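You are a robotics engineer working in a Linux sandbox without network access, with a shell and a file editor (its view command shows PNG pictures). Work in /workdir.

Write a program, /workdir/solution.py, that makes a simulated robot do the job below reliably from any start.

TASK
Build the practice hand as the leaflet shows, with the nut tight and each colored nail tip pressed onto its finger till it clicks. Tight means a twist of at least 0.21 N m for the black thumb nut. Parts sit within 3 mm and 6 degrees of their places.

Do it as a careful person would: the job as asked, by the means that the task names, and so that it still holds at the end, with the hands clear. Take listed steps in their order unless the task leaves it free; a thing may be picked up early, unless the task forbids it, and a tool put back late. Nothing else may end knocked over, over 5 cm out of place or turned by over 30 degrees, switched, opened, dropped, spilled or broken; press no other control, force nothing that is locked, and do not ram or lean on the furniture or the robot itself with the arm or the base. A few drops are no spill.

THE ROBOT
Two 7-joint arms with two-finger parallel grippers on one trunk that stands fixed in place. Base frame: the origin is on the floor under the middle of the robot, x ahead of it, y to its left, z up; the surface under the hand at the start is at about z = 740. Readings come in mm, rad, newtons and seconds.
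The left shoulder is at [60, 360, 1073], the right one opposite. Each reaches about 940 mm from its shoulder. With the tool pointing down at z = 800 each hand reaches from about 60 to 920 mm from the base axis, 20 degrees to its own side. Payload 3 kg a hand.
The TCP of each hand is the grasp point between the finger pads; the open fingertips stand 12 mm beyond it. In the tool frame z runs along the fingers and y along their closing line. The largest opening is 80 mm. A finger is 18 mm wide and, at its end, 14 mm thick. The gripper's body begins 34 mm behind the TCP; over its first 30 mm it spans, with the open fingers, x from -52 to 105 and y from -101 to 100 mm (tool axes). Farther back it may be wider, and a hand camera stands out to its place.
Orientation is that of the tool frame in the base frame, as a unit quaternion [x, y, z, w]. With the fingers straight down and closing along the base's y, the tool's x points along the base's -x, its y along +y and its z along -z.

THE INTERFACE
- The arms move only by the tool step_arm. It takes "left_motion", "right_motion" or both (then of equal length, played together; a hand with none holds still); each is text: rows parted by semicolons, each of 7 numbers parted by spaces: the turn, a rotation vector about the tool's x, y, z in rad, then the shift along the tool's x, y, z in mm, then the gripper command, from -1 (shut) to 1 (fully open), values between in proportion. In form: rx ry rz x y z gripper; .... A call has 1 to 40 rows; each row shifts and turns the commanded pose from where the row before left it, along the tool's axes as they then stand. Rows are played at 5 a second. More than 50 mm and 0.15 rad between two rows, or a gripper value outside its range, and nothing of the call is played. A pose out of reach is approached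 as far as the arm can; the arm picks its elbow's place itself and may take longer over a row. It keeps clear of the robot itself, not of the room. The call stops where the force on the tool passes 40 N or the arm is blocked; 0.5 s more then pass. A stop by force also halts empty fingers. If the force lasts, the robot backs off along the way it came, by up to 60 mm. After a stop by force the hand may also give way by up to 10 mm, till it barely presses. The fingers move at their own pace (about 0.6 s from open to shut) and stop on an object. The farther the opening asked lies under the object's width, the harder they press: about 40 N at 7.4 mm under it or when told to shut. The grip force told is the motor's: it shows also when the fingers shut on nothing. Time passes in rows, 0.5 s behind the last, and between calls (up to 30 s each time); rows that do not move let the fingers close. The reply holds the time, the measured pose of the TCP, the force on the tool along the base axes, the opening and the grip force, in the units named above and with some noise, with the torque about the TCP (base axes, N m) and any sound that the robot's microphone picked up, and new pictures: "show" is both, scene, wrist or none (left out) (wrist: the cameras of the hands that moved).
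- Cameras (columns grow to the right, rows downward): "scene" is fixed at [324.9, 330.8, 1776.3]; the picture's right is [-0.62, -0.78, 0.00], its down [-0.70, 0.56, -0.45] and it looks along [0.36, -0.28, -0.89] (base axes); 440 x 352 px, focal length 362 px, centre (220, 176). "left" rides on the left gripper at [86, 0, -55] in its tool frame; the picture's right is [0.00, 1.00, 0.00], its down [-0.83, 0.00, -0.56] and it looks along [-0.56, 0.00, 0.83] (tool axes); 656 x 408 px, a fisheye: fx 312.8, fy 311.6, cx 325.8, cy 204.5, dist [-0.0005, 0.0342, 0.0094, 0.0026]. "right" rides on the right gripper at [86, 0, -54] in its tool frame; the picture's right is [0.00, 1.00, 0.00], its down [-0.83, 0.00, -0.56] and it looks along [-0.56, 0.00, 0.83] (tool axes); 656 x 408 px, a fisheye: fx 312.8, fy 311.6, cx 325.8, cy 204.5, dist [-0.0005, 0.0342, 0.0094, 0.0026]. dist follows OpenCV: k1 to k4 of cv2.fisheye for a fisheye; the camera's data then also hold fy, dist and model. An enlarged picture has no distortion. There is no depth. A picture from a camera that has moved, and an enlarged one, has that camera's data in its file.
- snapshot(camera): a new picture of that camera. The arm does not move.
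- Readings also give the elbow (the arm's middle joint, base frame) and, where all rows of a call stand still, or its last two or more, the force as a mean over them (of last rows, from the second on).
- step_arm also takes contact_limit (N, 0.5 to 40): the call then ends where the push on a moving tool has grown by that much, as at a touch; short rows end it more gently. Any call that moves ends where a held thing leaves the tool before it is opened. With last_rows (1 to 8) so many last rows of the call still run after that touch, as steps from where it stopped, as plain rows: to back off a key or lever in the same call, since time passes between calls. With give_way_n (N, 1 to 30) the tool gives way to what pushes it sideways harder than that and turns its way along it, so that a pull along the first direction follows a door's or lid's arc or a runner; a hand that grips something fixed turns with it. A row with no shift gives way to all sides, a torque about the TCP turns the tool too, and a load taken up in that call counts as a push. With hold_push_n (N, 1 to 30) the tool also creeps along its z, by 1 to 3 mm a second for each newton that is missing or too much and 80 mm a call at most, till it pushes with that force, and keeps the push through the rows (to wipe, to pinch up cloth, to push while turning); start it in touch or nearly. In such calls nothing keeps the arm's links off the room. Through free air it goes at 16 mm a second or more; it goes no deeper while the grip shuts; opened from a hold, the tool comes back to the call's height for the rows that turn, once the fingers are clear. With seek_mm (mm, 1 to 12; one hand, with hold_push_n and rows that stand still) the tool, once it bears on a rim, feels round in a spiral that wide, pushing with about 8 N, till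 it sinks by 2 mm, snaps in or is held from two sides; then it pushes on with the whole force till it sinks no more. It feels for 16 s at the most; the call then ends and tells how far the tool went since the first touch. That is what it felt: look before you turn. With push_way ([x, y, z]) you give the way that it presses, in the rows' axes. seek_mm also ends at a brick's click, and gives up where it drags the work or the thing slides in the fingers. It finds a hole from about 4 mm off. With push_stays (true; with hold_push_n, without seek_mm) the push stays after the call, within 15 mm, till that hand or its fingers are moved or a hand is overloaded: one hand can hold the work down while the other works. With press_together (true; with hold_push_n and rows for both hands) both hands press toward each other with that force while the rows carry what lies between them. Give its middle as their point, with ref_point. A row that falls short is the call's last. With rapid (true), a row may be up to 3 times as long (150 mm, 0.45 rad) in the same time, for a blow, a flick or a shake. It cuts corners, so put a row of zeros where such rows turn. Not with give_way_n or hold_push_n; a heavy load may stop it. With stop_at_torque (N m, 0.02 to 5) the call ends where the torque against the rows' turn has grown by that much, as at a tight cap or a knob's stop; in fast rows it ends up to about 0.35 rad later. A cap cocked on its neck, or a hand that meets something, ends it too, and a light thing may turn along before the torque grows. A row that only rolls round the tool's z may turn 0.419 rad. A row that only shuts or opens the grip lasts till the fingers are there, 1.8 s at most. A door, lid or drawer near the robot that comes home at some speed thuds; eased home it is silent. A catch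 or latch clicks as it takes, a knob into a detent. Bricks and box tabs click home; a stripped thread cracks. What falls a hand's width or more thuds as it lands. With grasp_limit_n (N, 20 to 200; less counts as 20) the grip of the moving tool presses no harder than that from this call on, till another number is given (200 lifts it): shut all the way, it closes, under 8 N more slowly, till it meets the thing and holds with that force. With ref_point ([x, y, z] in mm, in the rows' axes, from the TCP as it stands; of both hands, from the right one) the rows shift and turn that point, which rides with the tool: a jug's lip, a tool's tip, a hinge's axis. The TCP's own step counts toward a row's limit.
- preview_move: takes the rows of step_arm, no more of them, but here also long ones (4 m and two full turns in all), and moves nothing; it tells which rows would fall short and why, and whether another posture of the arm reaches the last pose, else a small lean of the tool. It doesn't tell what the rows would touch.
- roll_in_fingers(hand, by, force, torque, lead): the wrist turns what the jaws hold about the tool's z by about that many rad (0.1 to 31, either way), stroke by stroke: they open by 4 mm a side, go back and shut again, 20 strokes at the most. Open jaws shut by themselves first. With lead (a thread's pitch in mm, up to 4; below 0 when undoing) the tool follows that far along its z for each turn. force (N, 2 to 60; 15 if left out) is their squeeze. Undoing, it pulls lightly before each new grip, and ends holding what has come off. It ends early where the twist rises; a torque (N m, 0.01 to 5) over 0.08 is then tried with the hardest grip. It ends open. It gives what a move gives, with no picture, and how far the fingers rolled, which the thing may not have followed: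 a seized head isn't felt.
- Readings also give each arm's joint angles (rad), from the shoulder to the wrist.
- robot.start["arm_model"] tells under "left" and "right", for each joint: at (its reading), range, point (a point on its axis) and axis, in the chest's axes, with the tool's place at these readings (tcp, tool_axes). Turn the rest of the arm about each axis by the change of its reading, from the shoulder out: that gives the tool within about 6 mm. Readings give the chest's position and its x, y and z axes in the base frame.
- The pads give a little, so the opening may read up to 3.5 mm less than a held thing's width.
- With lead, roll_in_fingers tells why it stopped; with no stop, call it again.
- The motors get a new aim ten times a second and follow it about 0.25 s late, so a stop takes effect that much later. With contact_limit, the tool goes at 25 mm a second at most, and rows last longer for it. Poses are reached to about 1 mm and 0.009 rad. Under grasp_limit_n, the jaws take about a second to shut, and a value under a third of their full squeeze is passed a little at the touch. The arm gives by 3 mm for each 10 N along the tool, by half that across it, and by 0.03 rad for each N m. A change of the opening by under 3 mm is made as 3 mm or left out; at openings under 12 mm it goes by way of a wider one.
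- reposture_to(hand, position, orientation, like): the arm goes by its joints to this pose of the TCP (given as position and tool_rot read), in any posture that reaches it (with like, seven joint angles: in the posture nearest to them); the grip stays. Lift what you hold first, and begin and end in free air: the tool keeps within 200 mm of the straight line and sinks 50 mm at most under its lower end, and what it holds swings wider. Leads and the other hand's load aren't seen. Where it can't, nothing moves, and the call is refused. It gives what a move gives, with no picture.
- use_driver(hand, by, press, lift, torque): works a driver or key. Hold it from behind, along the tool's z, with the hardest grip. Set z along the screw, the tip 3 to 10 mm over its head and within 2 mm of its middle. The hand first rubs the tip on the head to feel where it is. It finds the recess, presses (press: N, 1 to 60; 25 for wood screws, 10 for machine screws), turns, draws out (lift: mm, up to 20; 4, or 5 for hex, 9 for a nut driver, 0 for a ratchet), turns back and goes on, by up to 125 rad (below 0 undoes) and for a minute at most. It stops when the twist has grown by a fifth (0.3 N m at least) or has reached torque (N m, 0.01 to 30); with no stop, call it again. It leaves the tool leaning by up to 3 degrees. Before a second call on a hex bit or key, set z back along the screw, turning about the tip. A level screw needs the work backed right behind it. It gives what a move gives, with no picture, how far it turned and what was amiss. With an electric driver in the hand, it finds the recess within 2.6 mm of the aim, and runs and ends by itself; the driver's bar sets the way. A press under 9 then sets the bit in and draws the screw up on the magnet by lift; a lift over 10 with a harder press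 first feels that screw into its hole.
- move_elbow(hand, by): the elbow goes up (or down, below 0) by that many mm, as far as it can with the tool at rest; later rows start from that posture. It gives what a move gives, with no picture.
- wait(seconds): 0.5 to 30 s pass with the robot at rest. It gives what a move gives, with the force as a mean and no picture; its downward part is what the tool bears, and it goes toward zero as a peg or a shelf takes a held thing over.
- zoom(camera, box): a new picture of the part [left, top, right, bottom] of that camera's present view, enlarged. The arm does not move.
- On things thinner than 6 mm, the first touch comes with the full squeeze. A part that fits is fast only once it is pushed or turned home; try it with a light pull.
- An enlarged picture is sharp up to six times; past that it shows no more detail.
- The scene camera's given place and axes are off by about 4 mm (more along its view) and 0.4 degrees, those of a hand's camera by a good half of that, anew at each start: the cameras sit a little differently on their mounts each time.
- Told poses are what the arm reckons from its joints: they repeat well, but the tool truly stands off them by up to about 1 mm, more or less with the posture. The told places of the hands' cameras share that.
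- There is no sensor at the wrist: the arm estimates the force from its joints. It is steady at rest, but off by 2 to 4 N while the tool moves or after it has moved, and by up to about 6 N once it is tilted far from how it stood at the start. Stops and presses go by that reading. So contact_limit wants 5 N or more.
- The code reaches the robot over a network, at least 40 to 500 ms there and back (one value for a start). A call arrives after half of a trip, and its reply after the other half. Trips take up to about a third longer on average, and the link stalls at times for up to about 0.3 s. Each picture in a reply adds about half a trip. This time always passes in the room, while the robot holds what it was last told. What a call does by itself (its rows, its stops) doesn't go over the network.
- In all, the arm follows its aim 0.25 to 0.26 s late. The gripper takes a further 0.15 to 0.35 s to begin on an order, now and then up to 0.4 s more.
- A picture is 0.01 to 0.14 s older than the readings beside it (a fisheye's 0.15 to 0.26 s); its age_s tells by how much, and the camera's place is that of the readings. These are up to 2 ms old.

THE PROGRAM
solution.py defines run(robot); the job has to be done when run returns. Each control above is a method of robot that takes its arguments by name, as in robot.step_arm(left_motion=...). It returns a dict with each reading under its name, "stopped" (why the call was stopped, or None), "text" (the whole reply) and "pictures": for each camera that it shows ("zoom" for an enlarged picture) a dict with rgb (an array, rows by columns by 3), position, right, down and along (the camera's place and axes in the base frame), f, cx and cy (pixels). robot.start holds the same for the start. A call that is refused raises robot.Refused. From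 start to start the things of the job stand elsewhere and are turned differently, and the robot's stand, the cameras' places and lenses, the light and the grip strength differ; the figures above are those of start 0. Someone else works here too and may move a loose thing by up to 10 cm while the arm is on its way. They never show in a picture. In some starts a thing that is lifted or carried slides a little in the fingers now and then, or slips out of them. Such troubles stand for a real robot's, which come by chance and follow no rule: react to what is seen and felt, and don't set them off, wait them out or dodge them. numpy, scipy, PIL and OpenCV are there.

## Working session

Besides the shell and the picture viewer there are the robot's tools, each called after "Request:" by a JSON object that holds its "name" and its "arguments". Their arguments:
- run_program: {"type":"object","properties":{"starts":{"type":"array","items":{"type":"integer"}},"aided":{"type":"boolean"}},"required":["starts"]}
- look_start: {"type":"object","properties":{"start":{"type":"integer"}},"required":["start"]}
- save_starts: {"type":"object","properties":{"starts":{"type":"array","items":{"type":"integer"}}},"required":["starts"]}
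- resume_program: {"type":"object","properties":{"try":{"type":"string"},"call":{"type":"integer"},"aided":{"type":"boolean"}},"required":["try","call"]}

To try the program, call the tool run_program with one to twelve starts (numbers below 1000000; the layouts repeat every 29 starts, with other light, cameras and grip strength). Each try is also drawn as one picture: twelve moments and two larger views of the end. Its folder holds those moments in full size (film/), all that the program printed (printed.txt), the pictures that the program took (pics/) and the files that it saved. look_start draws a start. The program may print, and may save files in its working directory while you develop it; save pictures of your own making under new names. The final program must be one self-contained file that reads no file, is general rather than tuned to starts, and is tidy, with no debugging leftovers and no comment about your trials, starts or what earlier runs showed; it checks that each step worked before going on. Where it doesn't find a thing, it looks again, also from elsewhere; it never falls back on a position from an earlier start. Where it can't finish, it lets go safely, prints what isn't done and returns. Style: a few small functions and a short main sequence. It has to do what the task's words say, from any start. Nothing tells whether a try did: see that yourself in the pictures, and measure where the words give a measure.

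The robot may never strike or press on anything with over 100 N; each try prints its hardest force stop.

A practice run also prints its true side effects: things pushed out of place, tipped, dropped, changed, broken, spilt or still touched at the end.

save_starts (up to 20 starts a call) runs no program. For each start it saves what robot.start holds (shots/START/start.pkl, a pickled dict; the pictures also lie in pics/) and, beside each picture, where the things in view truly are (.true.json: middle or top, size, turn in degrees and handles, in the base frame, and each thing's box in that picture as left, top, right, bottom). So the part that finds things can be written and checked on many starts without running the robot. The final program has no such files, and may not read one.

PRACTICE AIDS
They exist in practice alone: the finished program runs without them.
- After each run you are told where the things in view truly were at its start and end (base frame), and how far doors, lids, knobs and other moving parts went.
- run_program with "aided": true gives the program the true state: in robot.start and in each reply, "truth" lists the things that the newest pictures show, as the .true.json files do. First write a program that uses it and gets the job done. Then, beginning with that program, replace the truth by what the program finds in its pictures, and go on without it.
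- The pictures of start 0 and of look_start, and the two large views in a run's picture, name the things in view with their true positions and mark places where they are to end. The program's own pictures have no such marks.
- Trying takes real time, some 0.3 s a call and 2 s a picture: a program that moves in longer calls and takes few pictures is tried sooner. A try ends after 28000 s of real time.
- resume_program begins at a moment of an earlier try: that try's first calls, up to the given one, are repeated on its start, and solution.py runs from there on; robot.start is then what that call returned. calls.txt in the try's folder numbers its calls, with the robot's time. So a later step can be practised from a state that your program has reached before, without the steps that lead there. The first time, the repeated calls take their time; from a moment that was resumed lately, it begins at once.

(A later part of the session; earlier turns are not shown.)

```bash
cd /workdir; cat src/d_spot.py src/e_arm.py src/f_bench.py
```

```text
# ---------------------------------------------------------------- finding things by their colours

# Logarithms of brightness, red over green and blue over green, each against the table top's.
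COLOURS = {'table': (-.05, 0, 0), 'white': (.4, .03, -.05), 'black': (-.9, .02, -.02), 'skin': (0, .27, -.23),
           'blue': (-.4, -.34, .43), 'green': (-.48, -.48, -.55), 'yellow': (-.12, .18, -1), 'red': (-.55, 1, -.05),
           'orange': (-.25, .54, -.7), 'pink': (.2, .29, .04), 'purple': (-.24, .26, .43), 'teal': (-.35, -.65, -.02)}
WORK_AREA = (340, 980), (-660, 740)


def colour_maps(view, table):
    """For each colour, how surely each pixel has it."""
    spots = view.pixels(grid(*WORK_AREA, table, 8))
    column, row = spots[view.inside(spots)].astype(int).T
    logs = np.log(view.rgb + 2) - np.log(np.median(view.rgb[row, column], axis=0) + 2)
    tone = np.dstack([logs.mean(2), logs[..., 0] - logs[..., 1], logs[..., 2] - logs[..., 1]])
    odds = {name: 1 / (1 + (((tone - colour) / (.2, .08, .08)) ** 2).sum(2)) ** 3 for name, colour in COLOURS.items()}
    total = sum(odds.values())
    return {name: (odd / total).astype(np.float32) for name, odd in odds.items()}


def in_sight(view, points, bodies, margin):
    """Which of the points none of the bodies hides or holds."""
    seen = view.inside(view.pixels(points))
    for body in bodies:
        for hull in body.shape.hulls:
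            back = inv(body.pose)
            seen[seen] = ~hidden(apply(back, points[seen]), apply(back, view.camera[:3, 3]), hull, margin)
    return seen


def spot(views, shape, height, bodies, area=WORK_AREA, yaws=range(0, 360, 4)):
    """Up to three (merit, level pose at this height) in which the shape's marks suit all the views, the best first."""
    anchor, cell, pad = shape.marks[0][1].mean(0), 2, 120
    xs, ys = (np.arange(low - pad * cell, high + pad * cell, cell) for low, high in area)
    ground = np.dstack([*np.meshgrid(xs, ys, indexing='ij'), np.full((len(xs), len(ys)), height + anchor[2])])
    plans = np.ones((len(shape.marks), len(xs), len(ys)), np.float32)
    for view in views:
        pixels = view.pixels(ground).astype(np.float32)
        for plan, (colour, _) in zip(plans, shape.marks):
            chance = view.colours[colour.split()[-1]]
            chance = 1 - chance if colour.startswith('not') else chance
            plan *= cv2.remap(chance, pixels, None, cv2.INTER_LINEAR).clip(0) ** (1 / len(views))
    cells = np.random.default_rng(0).permutation(np.argwhere(plans[0][pad:-pad, pad:-pad] > .5) + pad)
    cells = cells[in_sight(views[0], ground[tuple(cells.T)], bodies, 0)][:12000]
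    merits = np.ones((len(yaws), len(cells)))
    for merit, yaw in zip(merits, yaws):
        for plan, (_, points) in zip(plans, shape.marks):
            shifts = np.rint(apply(frame(rz=yaw), points - anchor)[:, :2] / cell).astype(int)
            merit *= plan.ravel()[(cells @ (len(ys), 1))[:, None] + shifts @ (len(ys), 1)].mean(1)
    found = []
    while len(found) < 3 and merits.max(initial=0) > .3:
        turn, best = np.unravel_index(merits.argmax(), merits.shape)
        found.append((merits.max(), frame(*ground[tuple(cells[best])], rz=yaws[turn]) @ frame(*-anchor)))
        merits[:, norm(cells - cells[best], axis=1) * cell < 50] = 0
    return found


# ---------------------------------------------------------------- one arm

TIP = 12.3   # how far the jaws' tips stand beyond the TCP
GRIPPER_BODY = [box((-33, 33), (-101, 101), (34, 100)), box((-105, 52), (-26, 26), (34, 100)),
                box((-70, 70), (-70, 70), (100, 330))]


def jaw_boxes(opening):
    half = opening / 2
    return [piece * (1, side, 1) for side in (1, -1) for piece in (box((-9, 9), (half, half + 14.5), (-TIP, 8)),
                                                                   box((-11, 11), (half + 8, half + 38), (8, 34)))]


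def collides(pose, opening, points, margin):
    """Whether any of the points lies within the margin of the gripper; the jaws get a third of it."""
    local = apply(inv(pose), points[norm(points[:, :2] - pose[:2, 3], axis=1) < 250])
    return any(np.all((local > piece.min(0) - gap) & (local < piece.max(0) + gap), axis=1).any()
               for pieces, gap in ((jaw_boxes(opening), margin / 3), (GRIPPER_BODY, margin)) for piece in pieces)


def lowest(pose, pieces):
    return apply(pose, np.vstack(pieces))[:, 2].min()


class Arm:
    def __init__(self, robot, side):
        self.robot, self.side, self.reply = robot, side, robot.start
        self.outward = 1 if side == 'left' else -1
        self.shoulder = np.add(robot.start['chest position'], robot.start['arm_model'][side]['point'][0])
        self.mount = Body(Shape(), CAMERA)
        self.opening = 80
        self.held = None   # the part in the jaws, with its pose in the gripper's frame
        self.heard = ''

    def read(self, name):
        return self.reply[f'{self.side}_{name}']

    @property
    def pose(self):
        tool = frame(*self.read('position'))
        tool[:3, :3] = Rotation.from_quat(self.read('tool_rot')).as_matrix()
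        return tool @ TOOL

    def wrist_zero(self, pose):
        """The heading at this place in which the last joint is in the middle of its range."""
        x, y, _ = pose[:3, 3] - self.shoulder
        return np.degrees(np.arctan2(y, x)) - 45 * self.outward

    def spare_reach(self, pose):
        """How much farther the arm could stretch; negative also where the wrist cannot turn so."""
        if abs(wrap(heading(pose) - self.wrist_zero(pose))) > 155 or pose[1, 3] * self.outward < -260:
            return -np.inf
        x, y, z = apply(inv(pose), self.shoulder)
        return 711 - np.hypot(np.hypot(x, y) - 88, z - 207)

    def stop(self, pose):
        """The pose as place, tilt and heading, with the heading inside the wrist's range."""
        yaw = self.wrist_zero(pose) + wrap(heading(pose) - self.wrist_zero(pose))
        return np.r_[vector(pose @ frame(rz=-yaw))[:5], yaw]

    def path(self, stops, step):
        """Poses row by row from the present one through these stops."""
        for a, b in zip([self.stop(self.pose), *stops], stops):
            count = int(np.ceil(max(norm((b - a)[:3]) / step, norm((b - a)[3:]) / 7) - .01))
            for stop in np.linspace(a, b, count + 1)[1:]:
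                yield frame(*stop[:5]) @ frame(rz=stop[5])

    def play(self, rows, **options):
        """Plays rows of turns and shifts in the tool's axes; tells whether they ran to their end."""
        for first in range(0, len(rows), 40):
            text = ';'.join(' '.join(f'{value:.5f}' for value in (*row, self.opening / 40 - 1))
                            for row in rows[first:first + 40])
            self.reply = self.robot.step_arm(**{f'{self.side}_motion': text}, **options)
            self.heard += self.reply.get('heard') or ''
            if self.reply['stopped']:
                break
        if self.held and (self.read('finger_force') < 5 or self.read('width') < 5):
            pose, self.held = self.pose @ self.held.pose, None
            raise Lost('it slipped out of the jaws', pose)
        return not self.reply['stopped']

    def move(self, *poses, step=40, **options):
        rows, here = [], self.pose
        for pose in self.path([self.stop(pose) for pose in poses], step):
            shift = vector(inv(here @ TOOL) @ pose @ TOOL)
            rows.append([*np.radians(shift[3:]), *shift[:3]])
            here = pose
        return self.play(rows + [[0] * 6], **options)

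    def straighten(self):
        """Brings the elbow back over the shoulder if it has wandered round."""
        if abs(self.read('joint angles')[2]) > .6:
            log('ELBOW',self.side,self.read('elbow'),self.read('joint angles'))
            with suppress(self.robot.Refused):
                self.reply = self.robot.reposture_to(hand=self.side, position=self.read('position'), orientation=self.read('tool_rot'),
                                                     like=self.robot.start[f'{self.side}_joint angles'])
            log('  now',self.read('elbow'),self.read('joint angles'),self.read('position'),self.reply['stopped'])

    def set_jaws(self, opening):
        self.opening = min(opening, 80)
        self.play([[0] * 6])

    def let_go(self, opening=0):
        """Opens the jaws, at least a little, and draws them back."""
        self.held = None
        self.set_jaws(max(opening, self.read('width') + 3.5))
        self.move(self.pose @ frame(z=40), step=6)

    def jaws(self):
        return Body(jaws_shape(self.read('width')), self.pose)

    def snapshot(self):
        return View(self.robot.snapshot(camera=self.side)['pictures'][self.side], self.read('position'), self.mount)

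    def zoom(self, points=None):
        """An enlarged picture of these points, or of the middle of the view."""
        low, high = np.array([124., 0]), np.array([532., 408])
        if points is not None:
            pixels = project(self.robot.start['pictures'][self.side], apply(inv(self.pose @ self.mount.pose), points))
            pixels = pixels.clip((60, 0), (596, 408))
            middle, half = (pixels.min(0) + pixels.max(0)) / 2, np.clip(np.ptp(pixels, axis=0).max() / 2 + 15, 50, 204)
            low, high = (middle - half).clip(0), np.minimum(middle + half, (656, 408))
        reply = self.robot.zoom(camera=self.side, box=[*map(float, low), *map(float, high)])
        return View(reply['pictures']['zoom'], self.read('position'), self.mount)


# ---------------------------------------------------------------- the bench: what lies where, and getting about

PARTS = ['palm', *FINGERS, 'cover', 'nut', *NAILS]
ROLLS = {**dict.fromkeys(FINGERS, range(0, 360, 45)), **dict.fromkeys(NAILS, (0, 180))}   # to try on a fallen part
LOOSE_HEIGHT = 30   # no loose part stands higher


def centre(body):
    return apply(body.pose, body.shape.middle)


def outline(body):
    return apply(body.pose, body.shape.cloud)


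def around(point, radius):
    return [(max(low, at - radius), min(high, at + radius)) for at, (low, high) in zip(point, WORK_AREA)]


def likeliest(hits):
    return [pose for _, pose in sorted(hits, key=lambda hit: -hit[0])]


def turned(name, pose):
    """The pose, and others in its place with the headings that the part's colours leave open."""
    middle = SHAPES[name].middle
    turns = range(0, 360, 30) if name in NAILS else (0, -9, 9) if name in FINGERS else (0,)
    return [pose @ frame(*middle, rz=turn) @ frame(*-middle) for turn in turns]


def best_fit(view, shape, poses, doubt, others):
    """The body that suits the picture best when fitted from each of these poses, or None."""
    bodies = [Body(shape, pose, doubt) for pose in poses]
    for body in bodies:
        locate(view, [body, *others])
    return max(bodies, key=lambda body: body.support, default=None)


def socket_shows(view, nail):
    """Whether the picture has a dark hole where this nail tip's socket is."""
    pixels = (view.pixels(apply(nail.pose, circle(0, radius, 0))).astype(np.float32) for radius in (1.2, 4))
    hole, face = (cv2.remap(view.rgb, ring[None], None, cv2.INTER_LINEAR).mean() for ring in pixels)
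    log('  socket %.2f'%(hole/face))
    return hole < .75 * face


def fit_any_way_up(view, name, pose, others):
    shape, doubt = SHAPES[name], (2.5, 2.5, 2.5, 10, 6, 8 if name in NAILS else 4)
    fits = [best_fit(view, shape, [start @ shape.rolled(roll) for start in turned(name, pose)], doubt, others)
            for roll in ROLLS.get(name, [0])]
    fits = [best_fit(view, shape, [part.pose], (1, 1, 2.5, 8, 3, 2), others) for part in fits]
    if name in NAILS:
        return fits[1] if socket_shows(view, fits[1]) else fits[0]
    return max(fits, key=lambda part: part.support)


def triangulate(part, first, second):
    """Settles the distance of a part that was fitted to the first (view, other bodies) with the second."""
    twin = Body(part.shape, part.pose, (4, 4, 4, 2, 2, 2))
    locate(second[0], [twin, *second[1]])
    eyes = [view.camera[:3, 3] for view, _ in (first, second)]
    rays = np.column_stack([centre(part) - eyes[0], eyes[1] - centre(twin)])
    part.pose = frame(*rays[:, 0] * (np.linalg.lstsq(rays, eyes[1] - eyes[0])[0][0] - 1)) @ part.pose
    fit([(view, [part, *others]) for view, others in (first, second)], {part: part.pose})


class Bench:
    def __init__(self, robot):
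        self.arms = [Arm(robot, 'left'), Arm(robot, 'right')]
        self.table = 740
        self.placed = {}                  # the leaflet, the stand and the parts built in so far
        self.guesses = {}                 # where each loose part may lie, the likeliest pose first
        self.upset = set()                # the parts that may not stand upright
        self.clutter = np.zeros((0, 3))   # points just over the table where something lies

    def known(self, but=None):
        """The things in place, as bodies that a fit leaves where they are."""
        return [Body(body.shape, body.pose) for name, body in self.placed.items() if name != but]

    def assembly(self):
        """Points on the stand and all that is built on it."""
        return np.vstack([outline(body) for name, body in self.placed.items() if name != 'leaflet'])

    def anchor(self, view, hiders):
        """Moves the assembly to where this picture shows the stand: an arm's errors differ from posture to posture."""
        stand = Body(SHAPES['stand'], self.placed['stand'].pose, (1.5, 1.5, 1.5, .01, .01, .4))
        locate(view, [stand, *hiders, *self.known('stand')])
        change = stand.pose @ inv(self.placed['stand'].pose)
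        for name in set(self.placed) - {'leaflet'} if stand.support > .6 else ():
            self.placed[name].pose = change @ self.placed[name].pose

    def headroom(self, arm, pose, points):
        """How far the gripper has to rise from this pose for it and its load to pass over what is under them."""
        lifts = [0]
        for piece in (*jaw_boxes(arm.opening), *GRIPPER_BODY, *([outline(arm.held)] if arm.held else [])):
            corners = apply(pose, piece)
            low, high = corners.min(0), corners.max(0)
            under = np.all((points[:, :2] > low[:2] - 25) & (points[:, :2] < high[:2] + 25), axis=1)
            lifts.append(points[under, 2].max(initial=self.table + LOOSE_HEIGHT) + 10 - low[2])
        return max(lifts)

    def cramped(self, arm, places):
        """How far these places are too near the leaflet, or too far from the shoulder, to turn the gripper freely."""
        ahead = apply(inv(self.placed['leaflet'].pose), places)
        return np.maximum(ahead[:, 0] - ahead[:, 2] / 2 + 105, norm((places - arm.shoulder)[:, :2], axis=1) - 780)

    def detour(self, arm, start, end):
        """Stops on a way that takes the load over as little but bare table as it can."""
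        stops = np.vstack([start[:3], end[:3], grid((400, 800), (-550, 550), start[2], 25)])
        things = np.vstack([self.clutter, self.assembly()])
        busy = KDTree(things[:, :2]).query(stops[:, :2])[0] < np.ptp(arm.held.shape.cloud[:, 0]) / 3 + 20
        cost, lengths = 1 + 5 * busy + 50 * (self.cramped(arm, stops) > 0), distance_matrix(stops[:, :2], stops[:, :2]) + .01
        _, onward = dijkstra(lengths * (lengths < 60) * (cost + cost[:, None]), indices=1, return_predecessors=True)
        way = [0]
        while way[-1] != 1:
            way.append(onward[way[-1]])
        return [np.r_[stops[k, :2], stop[2:]] for k, stop in zip(way, np.linspace(start, end, len(way)))]

    def travel(self, arm, goal):
        """Takes the gripper over everything to the goal."""
        for other in self.arms:
            if other is not arm:
                self.park(other)
        ends = [arm.stop(arm.pose), arm.stop(goal)]
        for end in ends:
            end[0] -= np.clip(self.cramped(arm, end[None, :3])[0], 0, 200)
        step, points = 20 if arm.held else 40, self.assembly()
        route = [arm.pose, *arm.path([*(self.detour(arm, *ends) if arm.held else ends), arm.stop(goal)], step)]
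        if not arm.move(*(raised(pose, self.headroom(arm, pose, points)) for pose in route), goal, step=step + 5):
            raise Lost(f'the {arm.side} arm was stopped on its way')

    def park(self, arm, shift=(0, 0)):
        home = frame(460 + shift[0], (420 + shift[1]) * arm.outward, self.table + 350)
        if norm(arm.pose[:3, 3] - home[:3, 3]) > 20:
            up = raised(arm.pose, max(0, self.table + 150 - arm.pose[2, 3]))
            arm.move(up, frame(min(0, 660 - up[0, 3])) @ up, home, step=48)
            arm.straighten()

    def look(self, arm):
        view = arm.snapshot()
        view.colours = colour_maps(view, self.table)
        return view

    def note_clutter(self, view, area, bodies):
        points = grid(*area, self.table + 9, 3)
        points = points[in_sight(view, points, bodies, 3)]
        column, row = view.pixels(points).round().astype(int).T
        low, high = np.transpose(area)
        outside = np.any((self.clutter[:, :2] < low) | (self.clutter[:, :2] > high), axis=1)
        self.clutter = np.vstack([self.clutter[outside], points[view.colours['table'][row, column] < .2]])

    def survey(self, shift=(0, 0)):
        """Looks over the table with both hands' cameras."""
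        for arm in self.arms:
            self.park(arm, shift)
        looks = [(self.look(arm), arm.jaws()) for arm in self.arms]
        for name, height, yaws, doubt in (('leaflet', 0, range(-36, 37, 3), (4, 15, .1, .1, .3, 2)),
                                          ('stand', STAND_HEIGHT, range(0, 360, 4), (5, 7, 1, .01, .01, 2))):
            if name not in self.placed:
                fits = [best_fit(view, SHAPES[name], [pose], doubt, [jaws]) for view, jaws in looks
                        for _, pose in spot([view], SHAPES[name], self.table + height, self.known(), yaws=yaws)]
                best = max(fits, key=lambda body: body.support, default=None)
                if best is None or best.support < .7:
                    return False
                self.placed[name] = best
        for name in set(PARTS) - set(self.placed):
            height = self.table + POST_HEIGHT * (name in NAILS)
            self.guesses[name] = likeliest(hit for view, jaws in looks
                                           for hit in spot([view], SHAPES[name], height, [jaws, *self.known()]))
        for (view, jaws), side in zip(looks, ((0, WORK_AREA[1][1]), (WORK_AREA[1][0], 0))):
            self.note_clutter(view, (WORK_AREA[0], side), [jaws, *self.known()])
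        return True

    def calibrate(self, arm):
        """Finds how the camera sits on the gripper, from the jaws and from the stand seen from two sides."""
        stand, scenes = self.placed['stand'], []
        arm.mount.pose = CAMERA
        for yaw, opening in ((0, 80), (-120 * arm.outward, 40)):
            arm.opening = opening
            self.travel(arm, frame(*apply(stand.pose, (-40, 10, 120)), rz=yaw))
            view, jaws = arm.zoom(), arm.jaws()
            seen = Body(jaws.shape, view.gripper, (2.5, 2.5, 2.5, 0, 0, 0))
            locate(view, [seen])
            arm.mount.pose = inv(seen.pose) @ view.camera
            jaws.pose, stand.doubt = view.gripper, (3, 3, 2, .01, .01, 1)
            locate(view, [stand, jaws])
            scenes.append((view, [stand, jaws]))
        arm.mount.doubt = (3, 3, 3, .25, .25, .25)
        for _ in range(2):
            fit(scenes, {stand: stand.pose, arm.mount: CAMERA})
        self.table = stand.pose[2, 3] - STAND_HEIGHT
        return min(stand.support, seen.support) > .6

    def vantage(self, point):
        """Takes the nearer arm to where its camera looks down on the point."""
        arm = min(self.arms, key=lambda arm: norm(point[:2] - arm.shoulder[:2]))
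        way = (arm.shoulder - point) * (1, 1, 0) / norm((arm.shoulder - point)[:2])
        for back in range(0, 200, 15):
            pose = frame(*back * way) @ frame(point[0] - 25, point[1], self.table + 150)
            if arm.spare_reach(pose) > 0 and not collides(pose, 80, outline(self.placed['leaflet']), 20):
                break
        arm.opening = 80
        self.travel(arm, pose)
        return arm

    def inspect(self, name, guess):
        """Looks from near by for a part that stands upright round where it was thought to be."""
        shape, point = SHAPES[name], apply(guess, SHAPES[name].middle)
        arm = self.vantage(point)
        view, area, others = self.look(arm), around(point, 130), [arm.jaws(), *self.known()]
        for _, pose in spot([view], shape, guess[2, 3], others, area)[:2]:
            near = arm.zoom(apply(pose, shape.cloud))
            part = best_fit(near, shape, turned(name, pose), (2, 2, .5, .01, .01, 8 if name in NAILS else 3), others)
            if part.support > (.85 if name in NAILS else .6):
                self.note_clutter(view, area, [part, *others])
                return part
        return None

    def examine(self, name, guess):
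        """Looks from two places for a part that may have fallen and lie any way up on anything."""
        shape, point = SHAPES[name], apply(guess, SHAPES[name].middle)
        arm = self.vantage(point)
        first, views, area = arm.pose, [self.look(arm)], around(point, 130)
        arm.move(frame(y=np.copysign(75, arm.shoulder[1] - first[1, 3])) @ first)
        views.append(self.look(arm))
        plain = [copy(view) for view in views]
        for view in plain:
            view.colours = {**view.colours, 'table': 1 - view.colours[shape.marks[0][0]]}
        poses = likeliest(hit for height in range(0, 56, 6) for hit in spot(plain, shape, self.table + height, self.known(), area))
        others, fits = [arm.jaws(), *self.known()], []
        while poses and len(fits) < 3 and all(part.support < .75 for part, _ in fits):
            near = arm.zoom(apply(poses[0], shape.cloud))
            fits.append((fit_any_way_up(near, name, poses[0], others), near))
            poses = [pose for pose in poses if norm(pose[:2, 3] - poses[0][:2, 3]) > 25]
        part, near = max(fits, key=lambda pair: pair[0].support, default=(None, None))
        if part is None or part.support < .55:
            return None
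        arm.move(first)
        triangulate(part, (near, others), (arm.zoom(outline(part)), [arm.jaws(), *self.known()]))
        gap = outline(part)[:, 2].min() - self.table
        log('EXAMINE',name,vector(part.pose),'gap %.1f sup %.2f'%(gap,part.support)); truth(name,part.pose)
        part.pose = raised(part.pose, -gap * (gap < 2))
        self.note_clutter(views[0], area, [part, arm.jaws(), *self.known()])
        return part if part.support > .5 else None

    def find(self, name):
        for shift in (None, (0, 0), (110, -130), (-60, -60)):
            if shift is not None:
                self.survey(shift)
                self.guesses[name].append(self.placed['stand'].pose @ frame(-50))
                self.upset.add(name)
            while self.guesses[name]:
                part = (self.examine if name in self.upset else self.inspect)(name, self.guesses[name].pop(0))
                if part:
                    self.guesses[name].insert(0, part.pose)
                    return part
        raise Failed('it is nowhere to be seen')
```

```bash
cd /workdir; cat src/g_pick.py src/h_build.py
```

```text
# ---------------------------------------------------------------- picking parts up

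@dataclass
class Handling:
    places: tuple   # where along it the jaws can take it; the first is the one to build it in
    height: float   # of these places
    yaws: tuple     # of the gripper as it builds the part in, the better one first
    rims: tuple     # how high over its seat it meets the edges of its pins or its slot
    hover: tuple    # from how far ahead of its seat and how high over it the camera sees both


HANDLING = {
    'palm': Handling((33, 44), 10, (180,), (STUD_TOP, COVER_TOP), (50, STUD_TOP + 10)),
    'cover': Handling((33, 44), 6, (180,), (STUD_TOP - PALM_TOP, COVER_TOP - PALM_TOP), (50, STUD_TOP - PALM_TOP + 10)),
    'nut': Handling((0,), 8, tuple(range(0, 360, 20)), (STUD_TOP - COVER_TOP,), (0, 40)),
    **{name: Handling((-at, -15, -30, 8 - FINGERS[name].length), 7, (180, 0) if name == 'thumb' else (180,), (6,), (0, 16))
       for name, at in (('index', 28), ('thumb', 30), ('little', 24), ('ring', 64), ('middle', 70))},
    **{colour: Handling((-3,), 4.5, (0, 180), (4,), (0, 26)) for colour in NAILS},
}
BITE = frame(z=-7)   # the place between the pads that does the holding


@dataclass
class Way:
    """How an arm takes hold of a part."""
    arm: Arm
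    grip: np.ndarray   # the gripper's pose in the part's frame once the jaws are shut
    pose: np.ndarray   # where the open gripper goes
    opening: float


def base_of(name):
    return NAILS.get(name, 'palm' if name in FINGERS else 'stand')


def seat(bench, name):
    """Where the part is to end."""
    base = base_of(name)
    pose = bench.placed[base].pose if base in bench.placed else seat(bench, base)
    if name in NAILS:
        return pose @ frame(FINGERS[base].peg, 0, NAIL_BED)
    if name in FINGERS:
        return pose @ slot_pose(name) @ frame(z=PAD_TOP, rz=FINGERS[name].splay)
    return pose @ frame(z={'palm': 0, 'cover': PALM_TOP, 'nut': COVER_TOP}[name])


def seated_gripper(bench, arm, name, held):
    """Where the gripper has to be for a part that it holds like this to sit in its seat."""
    pose = seat(bench, name) @ inv(held)
    if name == 'nut':
        pose = frame(*seat(bench, name)[:3, 3], rz=arm.wrist_zero(pose) + 45 * arm.outward + heading(held)) @ inv(held)
    return pose


def roll_of(name, pose):
    """How far a part is rolled over on its long axis; a slant does not count."""
    roll = np.degrees(np.arctan2(pose[2, 1], pose[2, 2]))
    if name in NAILS:
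        return 180 * (abs(roll) > 90)
    return roll if name in FINGERS and abs(roll) > 8 else 0


def grip_on(name, yaw, pitch=0, place=None, roll=0):
    """The gripper's pose in the frame of a part that it holds from above while that lies in this roll."""
    how = HANDLING[name]
    spot = frame(how.places[0] if place is None else place, 0, how.height, rz=yaw)
    return SHAPES[name].rolled(-roll) @ spot @ frame(ry=pitch) @ inv(BITE)


def span(shape, grip):
    """How far apart the jaws of a gripper with this pose in the part's frame have to be."""
    x, y, _ = apply(inv(grip), shape.cloud).T
    return 2 * abs(y[abs(x) < 10]).max()


def stance(bench, arm, part, grip, points, skew=np.eye(4)):
    """The way to this grip, with the jaws raised till they are free; None if it is blocked or out of reach."""
    open_grip = grip @ BITE @ skew @ inv(BITE)
    pose = part.pose @ open_grip
    if arm.spare_reach(pose) < 0 or span(part.shape, open_grip) > 72:
        return None
    for play in (14, 7):
        opening, way = min(80, span(part.shape, open_grip) + play), None
        for lift in (5, 4, 3, 2, 1, 0):
            there = raised(pose, lift)
            if min(lowest(there, jaw_boxes(opening)) - .5, lowest(there, GRIPPER_BODY) - 6) < bench.table \
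                    or collides(there, opening, points, 5):
                break
            way = Way(arm, grip, there, opening)
        if way:
            return way
    return None


def direct_grips(bench, name):
    """(cost, arm, grip) for each way of holding the part in which it can be built in."""
    how, things = HANDLING[name], np.vstack([bench.assembly(), outline(bench.placed['leaflet'])])
    for arm, yaw, pitch in product(bench.arms, how.yaws, (0,) if name == 'nut' else range(-15, 16, 3)):
        grip = grip_on(name, yaw, pitch)
        end = seated_gripper(bench, arm, name, inv(grip))
        if arm.spare_reach(end) >= 0 and not collides(end, span(SHAPES[name], grip), things[things[:, 2] > end[2, 3] + 12], 5):
            yield abs(pitch) + 8 * how.yaws.index(yaw) * (name != 'nut') + max(0, 5 - arm.spare_reach(end) / 6), arm, grip


def best_way(bench, part, grips, points):
    """The best way that there is to one of these (cost, arm, grip), or None."""
    def cost(choice):
        pose = part.pose @ choice[2]
        return choice[0] + max(0, 5 - choice[1].spare_reach(pose) / 6) + abs(heading(pose)) / 90
    return next(filter(None, (stance(bench, arm, part, grip, points) for _, arm, grip in sorted(grips, key=cost))), None)


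def awkward_ways(bench, name, part, points):
    """Each way to lift the part at all, the mildest first; leaning into a rolled finger begins to turn it up."""
    how, roll = HANDLING[name], roll_of(name, part.pose)
    wanted = np.clip(roll, -12, 12) * (name in FINGERS) if WANT is None else -np.sign(WANT)*12
    yaws = (0, 180, 90, -90) if name in NAILS else how.yaws if name == 'nut' else (0, 180)
    swivels = range(-60, 61, 15) if name in FINGERS else (0, -12, 12) if name in ('palm', 'cover') else (0,)
    turns = product(range(-36, 37, 3), range(-12, 13, 6), swivels, yaws, how.places, bench.arms)
    for pitch, lean, swivel, yaw, place, arm in sorted(turns, key=lambda t: abs(t[0]) + 2.5 * abs(t[1] - wanted) + .6 * abs(t[2])):
        skew = frame(ry=-pitch) @ frame(rz=swivel) @ frame(ry=pitch)
        way = stance(bench, arm, part, grip_on(name, yaw, pitch, place, roll - lean), points, skew)
        if way:
            yield way


def bare_places(bench, name, near, points):
    """Level poses with room round them for the part and the jaws, the nearest first."""
    shape = SHAPES[name]
    places = grid((440, 700), (-420, 420), bench.table, 30)
    places = places[KDTree(points[:, :2]).query(places[:, :2])[0] > norm(np.ptp(shape.cloud[:, :2], axis=0)) / 2 + 30]
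    poses = [frame(*place, rz=yaw) @ frame(*-shape.middle[:2]) for place in places for yaw in range(0, 360, 30)]
    near = near @ shape.rolled(-roll_of(name, near))
    return sorted(poses, key=lambda pose: norm((pose - near)[:2, 3]) + abs(wrap(heading(pose) - heading(near))) / 2)


def obstacles(bench, part):
    """Points on all that the gripper must not touch when it takes this part; its shadow does not count."""
    loose = bench.clutter[KDTree(outline(part)[:, :2]).query(bench.clutter[:, :2])[0] > 14]
    return np.vstack([loose + (0, 0, 8), loose - (0, 0, 4), *map(outline, bench.placed.values())])


def grasp(bench, name, part, way):
    """Takes the part after a look from above and another from between the jaws, and lifts it a little."""
    arm, before, offset = way.arm, centre(part), inv(part.pose) @ way.pose
    arm.opening, part.doubt = way.opening, (1.5, 1.5, .8, .01, .01, 2)
    bench.travel(arm, raised(way.pose, 80))
    scenes = [(arm.zoom(outline(part)), [part, arm.jaws(), *bench.known()])]
    locate(*scenes[0])
    if part.support < .5 or norm(centre(part) - before) > 6:
        raise Lost('it has been moved')
    there = part.pose @ offset
    arm.move(there @ frame(z=24), step=15)
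    arm.move(there, step=5, contact_limit=9)
    if arm.pose[2, 3] > there[2, 3] + 2.5:
        raise Lost('something is in the way of the jaws')
    scenes.append((arm.zoom(outline(part)), [part, arm.jaws(), *bench.known()]))
    _b=part.pose; fit(scenes, {part: part.pose}); log('  joint',vector(inv(_b)@part.pose),'sup %.2f'%part.support); note(*scenes[1]); truth(name,part.pose)
    if norm((part.pose @ offset - arm.pose)[:3, 3]) > 1.5:
        log('  correct',(part.pose @ offset - arm.pose)[:3, 3])
        arm.move(part.pose @ offset, step=3, contact_limit=7)
    x, _, z = apply(inv(arm.pose @ BITE) @ part.pose @ way.grip, BITE[:3, 3])
    arm.set_jaws(0)
    if not .6 < arm.read('width') / span(part.shape, way.grip) < 1.2:
        arm.let_go(way.opening)
        raise Lost('the jaws did not get it')
    arm.held = Body(part.shape, frame(x, 0, z) @ inv(way.grip))
    bench.clutter = bench.clutter[KDTree(outline(part)[:, :2]).query(bench.clutter[:, :2])[0] > 14 * (name not in NAILS)]
    arm.move(raised(arm.pose, 8), step=3)


def hold_in_view(bench, arm, name, view):
    """Finds how the part lies in the jaws, where it may have slid."""
    doubt = (1.5, .4, .3 if name in NAILS else 1, .5, 1.5, .6)
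    for slides, sags in (((0,), (0, -4, 4)), ((0, -5, 5, -10, 10), (0, -6, 6, -12, 12))):
        starts = [view.gripper @ frame(x) @ BITE @ frame(ry=sag) @ inv(BITE) @ arm.held.pose for x in slides for sag in sags]
        part = best_fit(view, SHAPES[name], starts, doubt, [arm.jaws(), *bench.known()])
        if part.support > .8:
            break
    log('measure',name,'slid',vector(inv(BITE)@inv(view.gripper)@part.pose@inv(arm.held.pose)@BITE),'sup %.2f'%part.support); truth(name,part.pose)
    if part.support > .5:
        arm.held.pose = inv(view.gripper) @ part.pose
    return part


def good_place(bench, name, arm, grip, places, points):
    """The pose in the first of these places in which the arm can let the part go, so that it is easy to get at; or None."""
    shape, roll = SHAPES[name], roll_of(name, inv(grip))
    lying = shape.rolled(roll - np.clip(roll, -20, 20) * (name in FINGERS) if WANT is None else roll+WANT)
    lying = raised(lying, -min(lowest(lying, [shape.cloud]), lowest(lying @ grip, GRIPPER_BODY) - 6.5,
                               lowest(lying @ grip, jaw_boxes(span(shape, grip) + 7)) - 1))
    grips = sorted(direct_grips(bench, name), key=lambda choice: choice[0])
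    grips = [choice for choice in grips if choice[0] < grips[0][0] + 4]
    for place in places:
        if arm.spare_reach(place @ lying @ grip) > 20 and stance(bench, arm, Body(shape, place @ lying), grip, points) \
                and best_way(bench, Body(shape, place), grips, points):
            return place @ lying
    return None
WANT=None

def set_aside(bench, arm, name):
    """Lays the part in the jaws on the table; a rolled finger is turned toward upright as far as the gripper can lean."""
    part, grip = Body(arm.held.shape, arm.pose @ arm.held.pose), inv(arm.held.pose)
    points = obstacles(bench, part)
    pose = good_place(bench, name, arm, grip, bare_places(bench, name, part.pose, points), points)
    if pose is None:
        raise Failed('there is no room to lay it down')
    log('ASIDE',name,vector(pose),'roll %.0f'%roll_of(name,pose),'drop %.1f'%(lowest(pose,[part.shape.cloud])-bench.table))
    bench.travel(arm, raised(pose @ grip, 18))
    arm.move(raised(pose @ grip, -4), step=3, contact_limit=6)
    log('  down',arm.pose[2,3]-(pose@grip)[2,3],'gap %.1f'%(lowest(arm.pose@arm.held.pose,[part.shape.cloud])-bench.table))
    arm.let_go(arm.read('width') + 14)
    bench.guesses[name].insert(0, raised(pose, -lowest(pose, [part.shape.cloud]) + bench.table))


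def roll_in_jaws(bench, arm):
    """Finds how far the closing jaws have rolled the part."""
    shape, pose = arm.held.shape, arm.pose @ arm.held.pose
    view = arm.zoom(apply(pose, shape.cloud))
    part = best_fit(view, shape, [pose @ shape.rolled(roll) for roll in range(-45, 46, 15)], (1.5, 1, 1.5, 6, 2, 1),
                    [arm.jaws(), *bench.known()])
    log('ROLLINJAWS',vector(inv(pose)@part.pose),'sup %.2f'%part.support); truth(_name(part),part.pose)
    if part.support > .6:
        arm.held.pose = inv(view.gripper) @ part.pose


def transfer(bench, name, part, points):
    """Takes the part in any way there is and lays it down where it is easy to get at."""
    places = bare_places(bench, name, part.pose, points)
    for way in islice(awkward_ways(bench, name, part, points), 12):
        if good_place(bench, name, way.arm, way.grip, places, points) is not None:
            log('TRANSFER',name,way.arm.side,'roll %.0f'%roll_of(name,part.pose),'grip',vector(way.grip),'there',vector(inv(part.pose@way.grip)@way.pose),'open %.0f'%way.opening)
            grasp(bench, name, part, way)
            if name in FINGERS and roll_of(name, inv(way.grip)):
                roll_in_jaws(bench, way.arm)
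            return set_aside(bench, way.arm, name)
    raise Failed('there is no way to take it')


def hand_over(bench, name, part, points):
    """Turns a nail tip over by passing it to the other hand; tells whether there was room to take it."""
    grips = [grip_on(name, yaw, 0, part.shape.middle[0], roll_of(name, part.pose)) for yaw in (0, 180)]
    way = best_way(bench, part, list(product([0], bench.arms, grips)), points)
    if way is None:
        return False
    giver, taker = way.arm, next(arm for arm in bench.arms if arm is not way.arm)
    log('HAND',name,giver.side)
    grasp(bench, name, part, way)
    meeting = frame(480, 0, bench.table + 135)
    bench.travel(giver, meeting @ frame(rx=-90 * giver.outward) @ inv(BITE))
    hold_in_view(bench, giver, name, giver.zoom(apply(giver.pose @ giver.held.pose, part.shape.cloud)))
    if abs(centre(giver.held)[0]) > 2.5:
        raise Lost('it has slid in the jaws')
    there = giver.pose @ frame(*centre(giver.held), rx=180) @ frame(rz=90 * giver.outward) @ inv(BITE)
    taker.opening = 45
    log('  meet',vector(giver.pose),vector(there),giver.read('joint angles'))
    taker.move(raised(there @ frame(z=60), 60), there @ frame(z=60), there @ frame(z=20))
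    log('  near',vector(inv(there)@taker.pose),taker.read('joint angles'),taker.reply['text'][-200:])
    taker.move(there, step=4, contact_limit=7)
    log('  there',vector(inv(there)@taker.pose)); save(taker.zoom(),name)
    taker.set_jaws(0)
    log('  shut',taker.read('width'),taker.read('force'),giver.read('force'))
    if abs(taker.read('width') - np.ptp(part.shape.cloud[:, 0]) + 1) > 3:
        taker.let_go(45)
        raise Lost('the other hand did not get it')
    taker.held = Body(part.shape, inv(taker.pose) @ giver.pose @ giver.held.pose)
    giver.let_go(30)
    save(taker.zoom(),name)
    set_aside(bench, taker, name)
    bench.park(taker)
    return True


def pick(bench, name):
    """Gets the part into the jaws of an arm that can build it in."""
    for _ in range(9):
        part = bench.find(name)
        points, roll = obstacles(bench, part), roll_of(name, part.pose)
        if not roll:
            way = best_way(bench, part, direct_grips(bench, name), points)
            if way:
                grasp(bench, name, part, way)
                return way.arm
        elif name in NAILS and hand_over(bench, name, part, points):
            continue
        transfer(bench, name, part, points)
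    raise Failed('it cannot be laid down in a better way')


# ---------------------------------------------------------------- building parts in

def measure(bench, arm, name):
    """Finds the part in the jaws and its seat in one picture, so that the arm's own errors cancel."""
    view, jaws = arm.zoom(), arm.jaws()
    part = Body(SHAPES[name], view.gripper @ arm.held.pose)
    bench.anchor(view, [jaws, part])
    base = base_of(name)
    if base != 'stand':
        bench.placed[base].doubt = (1, 1, .2, .05, .05, 1)
        locate(view, [bench.placed[base], part, jaws, *bench.known(base)])
    if name in NAILS:
        view = arm.zoom(np.vstack([outline(part), apply(seat(bench, name), part.shape.cloud)]))
        bench.placed[base].doubt = (.5, .5, .1, .05, .05, .2)
        locate(view, [bench.placed[base], part, jaws, *bench.known(base)])
    return hold_in_view(bench, arm, name, view)


def line_up(bench, arm, name):
    """Brings the part near its seat and tells where the gripper has to go from there."""
    ahead, height = HANDLING[name].hover
    hover = raised(seated_gripper(bench, arm, name, arm.held.pose), height) @ frame(ahead)
    if norm(arm.pose[:2, 3] - hover[:2, 3]) > 10:
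        bench.travel(arm, hover)
    else:
        arm.move(hover, step=10)
    measure(bench, arm, name)
    return seated_gripper(bench, arm, name, arm.held.pose)


def circle_in(arm, rim, radius):
    """Sinks past a rim in small circles, which make up for the arm's scatter."""
    turns = np.linspace(0, 1, 33)
    arm.move(raised(rim, 3), step=5, contact_limit=9)
    if arm.pose[2, 3] < rim[2, 3] + 5:
        arm.move(*(frame(radius * np.cos(8 * np.pi * t), radius * np.sin(8 * np.pi * t), 1 - 3 * t) @ rim for t in turns),
                 raised(rim, -2))


def click_on(arm):
    """Presses the nail tip in the jaws down, and tells whether it has clicked."""
    for force in (13, 18, 22):
        if not arm.heard:
            arm.play([[0] * 6] * 10, hold_push_n=force)
    return bool(arm.heard)


def lower(bench, arm, name):
    """Lowers the part in the jaws onto its pins or into its slot."""
    how = HANDLING[name]
    for radius in (.7, 1.1, 1.6):
        goal = line_up(bench, arm, name)
        arm.move(raised(goal, how.hover[1]), step=10)
        arm.heard = ''
        for rim in how.rims:
            circle_in(arm, raised(goal, rim), radius)
            log('circled',vector(inv(goal)@arm.pose),arm.read('force'))
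        arm.move(raised(goal, -1), step=2, contact_limit=7)
        log('lower',name,radius,'left',vector(inv(goal)@arm.pose),'held',vector(arm.held.pose))
        if name in NAILS:
            if click_on(arm):
                return
        else:
            part = measure(bench, arm, name)
            off = vector(inv(seat(bench, name)) @ part.pose); log('off',off)
            if off[2] < (9 if name == 'nut' else 2):
                return
        arm.move(raised(arm.pose, how.hover[1] - (arm.pose[2, 3] - goal[2, 3])), step=4)
    raise Lost('it does not go in')


def tighten(arm):
    """Spins the nut down until the twist is well over what the task asks."""
    arm.held = None
    for _ in range(5):
        arm.reply = arm.robot.roll_in_fingers(hand=arm.side, by=25, force=15, torque=.3, lead=1.25)
        log('rolled',arm.reply.get('fingers rolled'),arm.reply['stopped'],arm.read('moment'))
        if 'torque asked' in (arm.reply['stopped'] or ''):
            return
    raise Failed('it does not get tight')


def check(bench, arm, name):
    """Makes sure that the part has stayed in its seat."""
    arm.opening = 60
    arm.move(raised(arm.pose, 10))
    view, jaws = arm.zoom(), arm.jaws()
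    bench.anchor(view, [jaws, Body(SHAPES[name], seat(bench, name))])
    part = Body(SHAPES[name], seat(bench, name), (1, 1, 1, 1, 1, 2))
    locate(view, [part, jaws, *bench.known()])
    off = vector(inv(seat(bench, name)) @ part.pose)
    log(name,'OFF',off,'sup %.2f'%part.support); truth(name,part.pose)
    if part.support < .5 or norm(off[:3]) > 3:
        raise Lost('it has not stayed in its seat', part.pose)
    bench.placed[name] = part


def clear_gap(bench):
    """Fetches out what lies close behind the stand, while there is nothing on that to hinder the gripper."""
    for name in set(PARTS) - set(NAILS):
        for guess in bench.guesses[name][:1]:
            x, y, _ = apply(inv(bench.placed['stand'].pose) @ guess, SHAPES[name].middle)
            if x > 62 and abs(y) < 120:
                part = bench.find(name)
                transfer(bench, name, part, obstacles(bench, part))


def empty_jaws(bench, name):
    for arm in bench.arms:
        if arm.held:
            set_aside(bench, arm, name)


def build_in(bench, name):
    """Takes one part to its seat, and starts over whenever it gets lost on the way."""
    for _ in range(8):
        try:
            empty_jaws(bench, name)
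            arm = pick(bench, name)
            lower(bench, arm, name)
            if name == 'nut':
                tighten(arm)
            arm.let_go()
            return check(bench, arm, name)
        except Lost as trouble:
            reason, *whereabouts = trouble.args
            print(f'{name}: {reason}'); log('LOST',name,reason)
            bench.guesses[name][:0] = whereabouts
            bench.upset.add(name)
    raise Failed('it got lost again and again')
```

```bash
cd /workdir; cat src/x_hooks.py src/y_full.py src/y_exp.py mk.sh lg.sh ed.py simplan.py
```

```text
# ======== dev hooks
import sys, pickle, time, traceback
np.set_printoptions(precision=2,suppress=True,linewidth=220)
_LOG=open('log.txt','a'); _N=[0,0]; _TAG=['']
def log(*a): print('[%d]'%_N[1],*a,file=_LOG,flush=True)
def _name(b): return next((k for k,s in SHAPES.items() if s is b.shape),'jaws' if b.shape.lines else 'mount')
_locate=locate
def note(view,bodies,before=None):
    if not hasattr(view,'n'):
        _N[0]+=1; view.n=_N[0]; view.fits=[]; p=view.picture
        cv2.imwrite('v%03d.png'%view.n,np.asarray(p['rgb'])[:,:,::-1])
    view.fits.append([(_name(b),p0,b.pose,b.doubt,b.support,abs(b.shape.lines[0][0,1])*2-19.2 if _name(b)=='jaws' else 0) for b,p0 in zip(bodies,before or [b.pose for b in bodies])])
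    pickle.dump(dict(pic={k:v for k,v in view.picture.items() if k!='rgb'},gripper=view.gripper,mount=view.mount.pose,fits=view.fits,tag=_TAG[0]),open('v%03d.pkl'%view.n,'wb'))
_Q=[0]
def locate(view,bodies):
    before=[b.pose for b in bodies]; _locate(view,bodies); note(view,bodies,before)
    if not _Q[0]:
      for b,p0 in zip(bodies,before):
        if any(b.doubt): log('  fit v%d'%view.n,_name(b),'moved',vector(inv(p0)@b.pose),'at',vector(b.pose),'sup %.2f'%b.support)
_best_fit=best_fit
def best_fit(view,shape,poses,doubt,others):
    _Q[0]=1; b=_best_fit(view,shape,poses,doubt,others); _Q[0]=0
    if b: note(view,[b,*others]); log('  best v%d'%view.n,_name(b),'of',len(poses),'at',vector(b.pose),'sup %.2f'%b.support)
    return b
_TR={}
_TN={'palm':'practice hand palm','cover':'practice hand cover','nut':'black thumb nut','thumb':'practice thumb',**{k:'practice %s finger'%k for k in('index','middle','ring','little')},**{c:c+' nail tip' for c in NAILS}}
def truth(name,pose):
    t=_TR.get(_TN[name])
    if t:
        s=SHAPES[name]; V=np.vstack(s.solids+s.blocks); c=apply(pose,(V.min(0)+V.max(0))/2)
        log('   TRUTH',name,'mine-true',c-t['centre'],'yaw %.1f'%wrap(heading(pose)-t['yaw']-90),'tilt',t['tilt'],'true',t['centre'],t['yaw'],t['foot_top_z'])
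class Spy:
    def __init__(s,r): s.r=r; s.start=r.start; s.Refused=r.Refused
    def __getattr__(s,k):
        def f(**kw):
            out=getattr(s.r,k)(**kw); _N[1]+=1
            for t in out.get('truth') or []: _TR[t['name']]=t
            h='left' if 'left_motion' in kw or kw.get('hand')=='left' else 'right'
            if k in('step_arm','roll_in_fingers'):
                extra={a:b for a,b in out.items() if not a.startswith(('left','right','chest','pictures','text','time_s','stopped','stops so','truth'))}
                opt={a:b for a,b in kw.items() if 'motion' not in a}
                if out['stopped'] or opt or extra or 'sound' in out['text'] or 'heard' in out['text']: log('   ',k,h,opt,'t',out['time_s'],out[h+'_position'],'F',out[h+'_force'],'w',out[h+'_width'],'STOP',out['stopped'],extra)
                s.last=out
            with open('texts.txt','a') as t: print('[%d]'%_N[1],k,{a:str(b)[:60] for a,b in kw.items()},'\n',out.get('text','') if k!='zoom' else '',file=t)
            return out
        return f
def dump(bench,tag):
    pickle.dump(dict(table=bench.table,placed={k:b.pose for k,b in bench.placed.items()},guesses=bench.guesses,clutter=bench.clutter,arms=[(a.mount.pose,a.opening,a.held and (_name(a.held),a.held.pose)) for a in bench.arms]),open('state_%s.pkl'%tag,'wb')); log('STATE',tag)
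def restore(bench,f):
    s=pickle.load(open(f,'rb')); bench.table=s['table']; bench.placed={k:Body(SHAPES[k],p) for k,p in s['placed'].items()}; bench.guesses=s['guesses']; bench.clutter=s['clutter']
    for a,(m,o,h) in zip(bench.arms,s['arms']): a.mount.pose=m; a.opening=o; a.held=h and Body(SHAPES[h[0]],h[1])
def resumed(robot,state,start):
    spy=Spy(robot); s0=pickle.load(open('/workdir/shots/%d/start.pkl'%start,'rb')); spy.start={**s0,**{k:v for k,v in robot.start.items() if k not in('pictures','arm_model')}}
    bench=Bench(spy); restore(bench,'/workdir/runs/'+state); return spy,bench
def save(view,tag):
    _TAG[0]=tag; view.n=_N[0]=_N[0]+1; p=view.picture
    cv2.imwrite('v%03d.png'%view.n,np.asarray(p['rgb'])[:,:,::-1])
    pickle.dump(dict(pic={k:v for k,v in p.items() if k!='rgb'},gripper=view.gripper,mount=view.mount.pose,fits=[[]],tag=tag),open('v%03d.pkl'%view.n,'wb')); view.fits=[]
def tb():
    e=sys.exc_info(); return repr(e[1])[:120]+' @ '+' > '.join('%s:%d'%(f.name,f.lineno) for f in traceback.extract_tb(e[2]))
def run(robot):
    robot=Spy(robot); bench=Bench(robot)
    try:
        log('survey',bench.survey())
        for arm in bench.arms[::-1]: log('cal',bench.calibrate(arm),vector(inv(CAMERA)@arm.mount.pose),vector(bench.placed['stand'].pose),bench.placed['stand'].support)
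        dump(bench,'cal')
        for name in PARTS:
            _TAG[0]=name; log('=====',name)
            build_in(bench,name); dump(bench,name)
        for arm in bench.arms: bench.park(arm)
        print('DONE'); log('DONE')
    except Exception as e:
        log('EXC',tb()); print('EXC',name,repr(e))
def run(robot):
    robot=Spy(robot); bench=Bench(robot); L,R=bench.arms
    bench.survey()
    for arm in bench.arms[::-1]: bench.calibrate(arm)
    dump(bench,'cal')
    def guarded(tag,f,name):
        log('=====',tag,name); _TAG[0]=name
        try: f(name)
        except Exception as e:
            log('EXC',tb())
            for a in bench.arms:
                if a.held:
                    try: set_aside(bench,a,name)
                    except Exception: log('EXC2',tb())
    def rolls(angles):
        def f(name):
            global WANT
            bench.upset.add(name)
            for WANT in angles:
                part=bench.find(name); log('>> roll',roll_of(name,part.pose),'next',WANT)
                transfer(bench,name,part,obstacles(bench,part))
            WANT=None; log('>> back')
            arm=pick(bench,name); arm.move(raised(arm.pose,30)); hold_in_view(bench,arm,name,arm.zoom()); set_aside(bench,arm,name)
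        return f
    def flip(name):
        part=bench.find(name); log('>> flip',hand_over(bench,name,part,obstacles(bench,part))); bench.upset.add(name)
        arm=pick(bench,name); arm.move(raised(arm.pose,30)); hold_in_view(bench,arm,name,arm.zoom()); set_aside(bench,arm,name)
    y=bench.placed['stand'].pose[1,3]
    if y>100:
        guarded('flip',flip,'red'); guarded('roll',rolls((25,25,25)),'little')
    elif y>50:
        guarded('roll',rolls((-25,-25,-25,-25)),'thumb')
    elif y>0:
        guarded('roll',rolls((-25,-25,-25,-25)),'index')
    else:
        guarded('roll',rolls((25,25,25,25)),'middle')
    for arm in bench.arms: bench.park(arm)
#!/bin/bash
# mk.sh [extra files]: build solution.py
cat src/[a-w]_*.py "$@" > solution.py; python3 -c "import ast;ast.parse(open('solution.py').read())"
#!/bin/bash
# lg.sh run [from]: compact log
sed -e 's/stopped in row \([0-9]*\) ([a-z]* hand): /r\1 /' -e 's/; the commanded pose.*//' -e 's/the force on the tool changed by as much as was asked/contact/' -e 's/(the readings are from after the stop)//' -e 's/  */ /g' -e "s/{'contact_limit': \([0-9]*\)}/cl\1/" -e 's/step_arm //' runs/$1/log.txt | tail -n +${2:-1} | cut -c1-220
def sub(f,a,b):
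    s=open(f).read(); assert s.count(a)==1,(f,a,s.count(a)); open(f,'w').write(s.replace(a,b))
def between(f,a,b,new):
    s=open(f).read(); i=s.index(a); j=s.index(b,i); open(f,'w').write(s[:i]+new+s[j:])
A,B,C,D,E,F,G,H=['src/%s.py'%n for n in 'a_base b_shapes c_fit d_spot e_arm f_bench g_pick h_build'.split()]
from dev import *
L=ld('layouts.pkl')
L[11]['stand']=frame(640,-40,762)
def foot(c):
    g=grid((c[:,0].min()-8,c[:,0].max()+8),(c[:,1].min()-8,c[:,1].max()+8),749,3); return g[KDTree(c[:,:2]).query(g[:,:2])[0]<6]
def setup(l,n=0):
    class R: start=ld('shots/%d/start.pkl'%n)
    b=Bench(R); b.placed={k:Body(SHAPES[k],l[k]) for k in('leaflet','stand')}
    if l.get('holder') is None:
        P=np.array([l[c][:2,3] for c in NAILS]); l['holder']=frame(*P.mean(0),740,rz=heading(l['red'])+90)
    parts={k:Body(SHAPES[k],l[k]) for k in PARTS if k in l}
    def upd(): b.clutter=np.vstack([foot(apply(l['holder'],grid((-112,112),(-24,24),0,4)))]+[foot(outline(p)) for k,p in parts.items() if k not in b.placed and k not in NAILS])
    return b,parts,upd
def desc(w,part): 
    g=vector(inv(part.pose@w.grip)@w.pose); return '%s tilt%.0f sw%.0f op%.0f r%.0f'%(w.arm.side[0],np.degrees(np.arccos(w.pose[2,2])),g[5],w.opening,w.arm.spare_reach(w.pose))
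def sim(l,n=0):
    b,parts,upd=setup(l,n); out=[]; bad=0
    for name in PARTS:
        if name in parts:
            upd(); part=parts[name]; pts=obstacles(b,part); t=time.time()
            w=best_way(b,part,direct_grips(b,name),pts)
            if not w:
                places=bare_places(b,name,part.pose,0,pts)
                w=next((w for w in islice(awkward_ways(b,name,part,pts),12) if good_place(b,name,w.arm,w.grip,places,pts) is not None),None)
                out.append(name+':'+(desc(w,part) if w else 'NONE!!!')+' %.0fs'%(time.time()-t)); bad+=not w
        b.placed[name]=Body(SHAPES[name],seat(b,name))
    return bad,out
if __name__=='__main__':
    for n in map(int,sys.argv[1:]): print(n,' | '.join(sim(L[n],n)[1]),flush=True)
```

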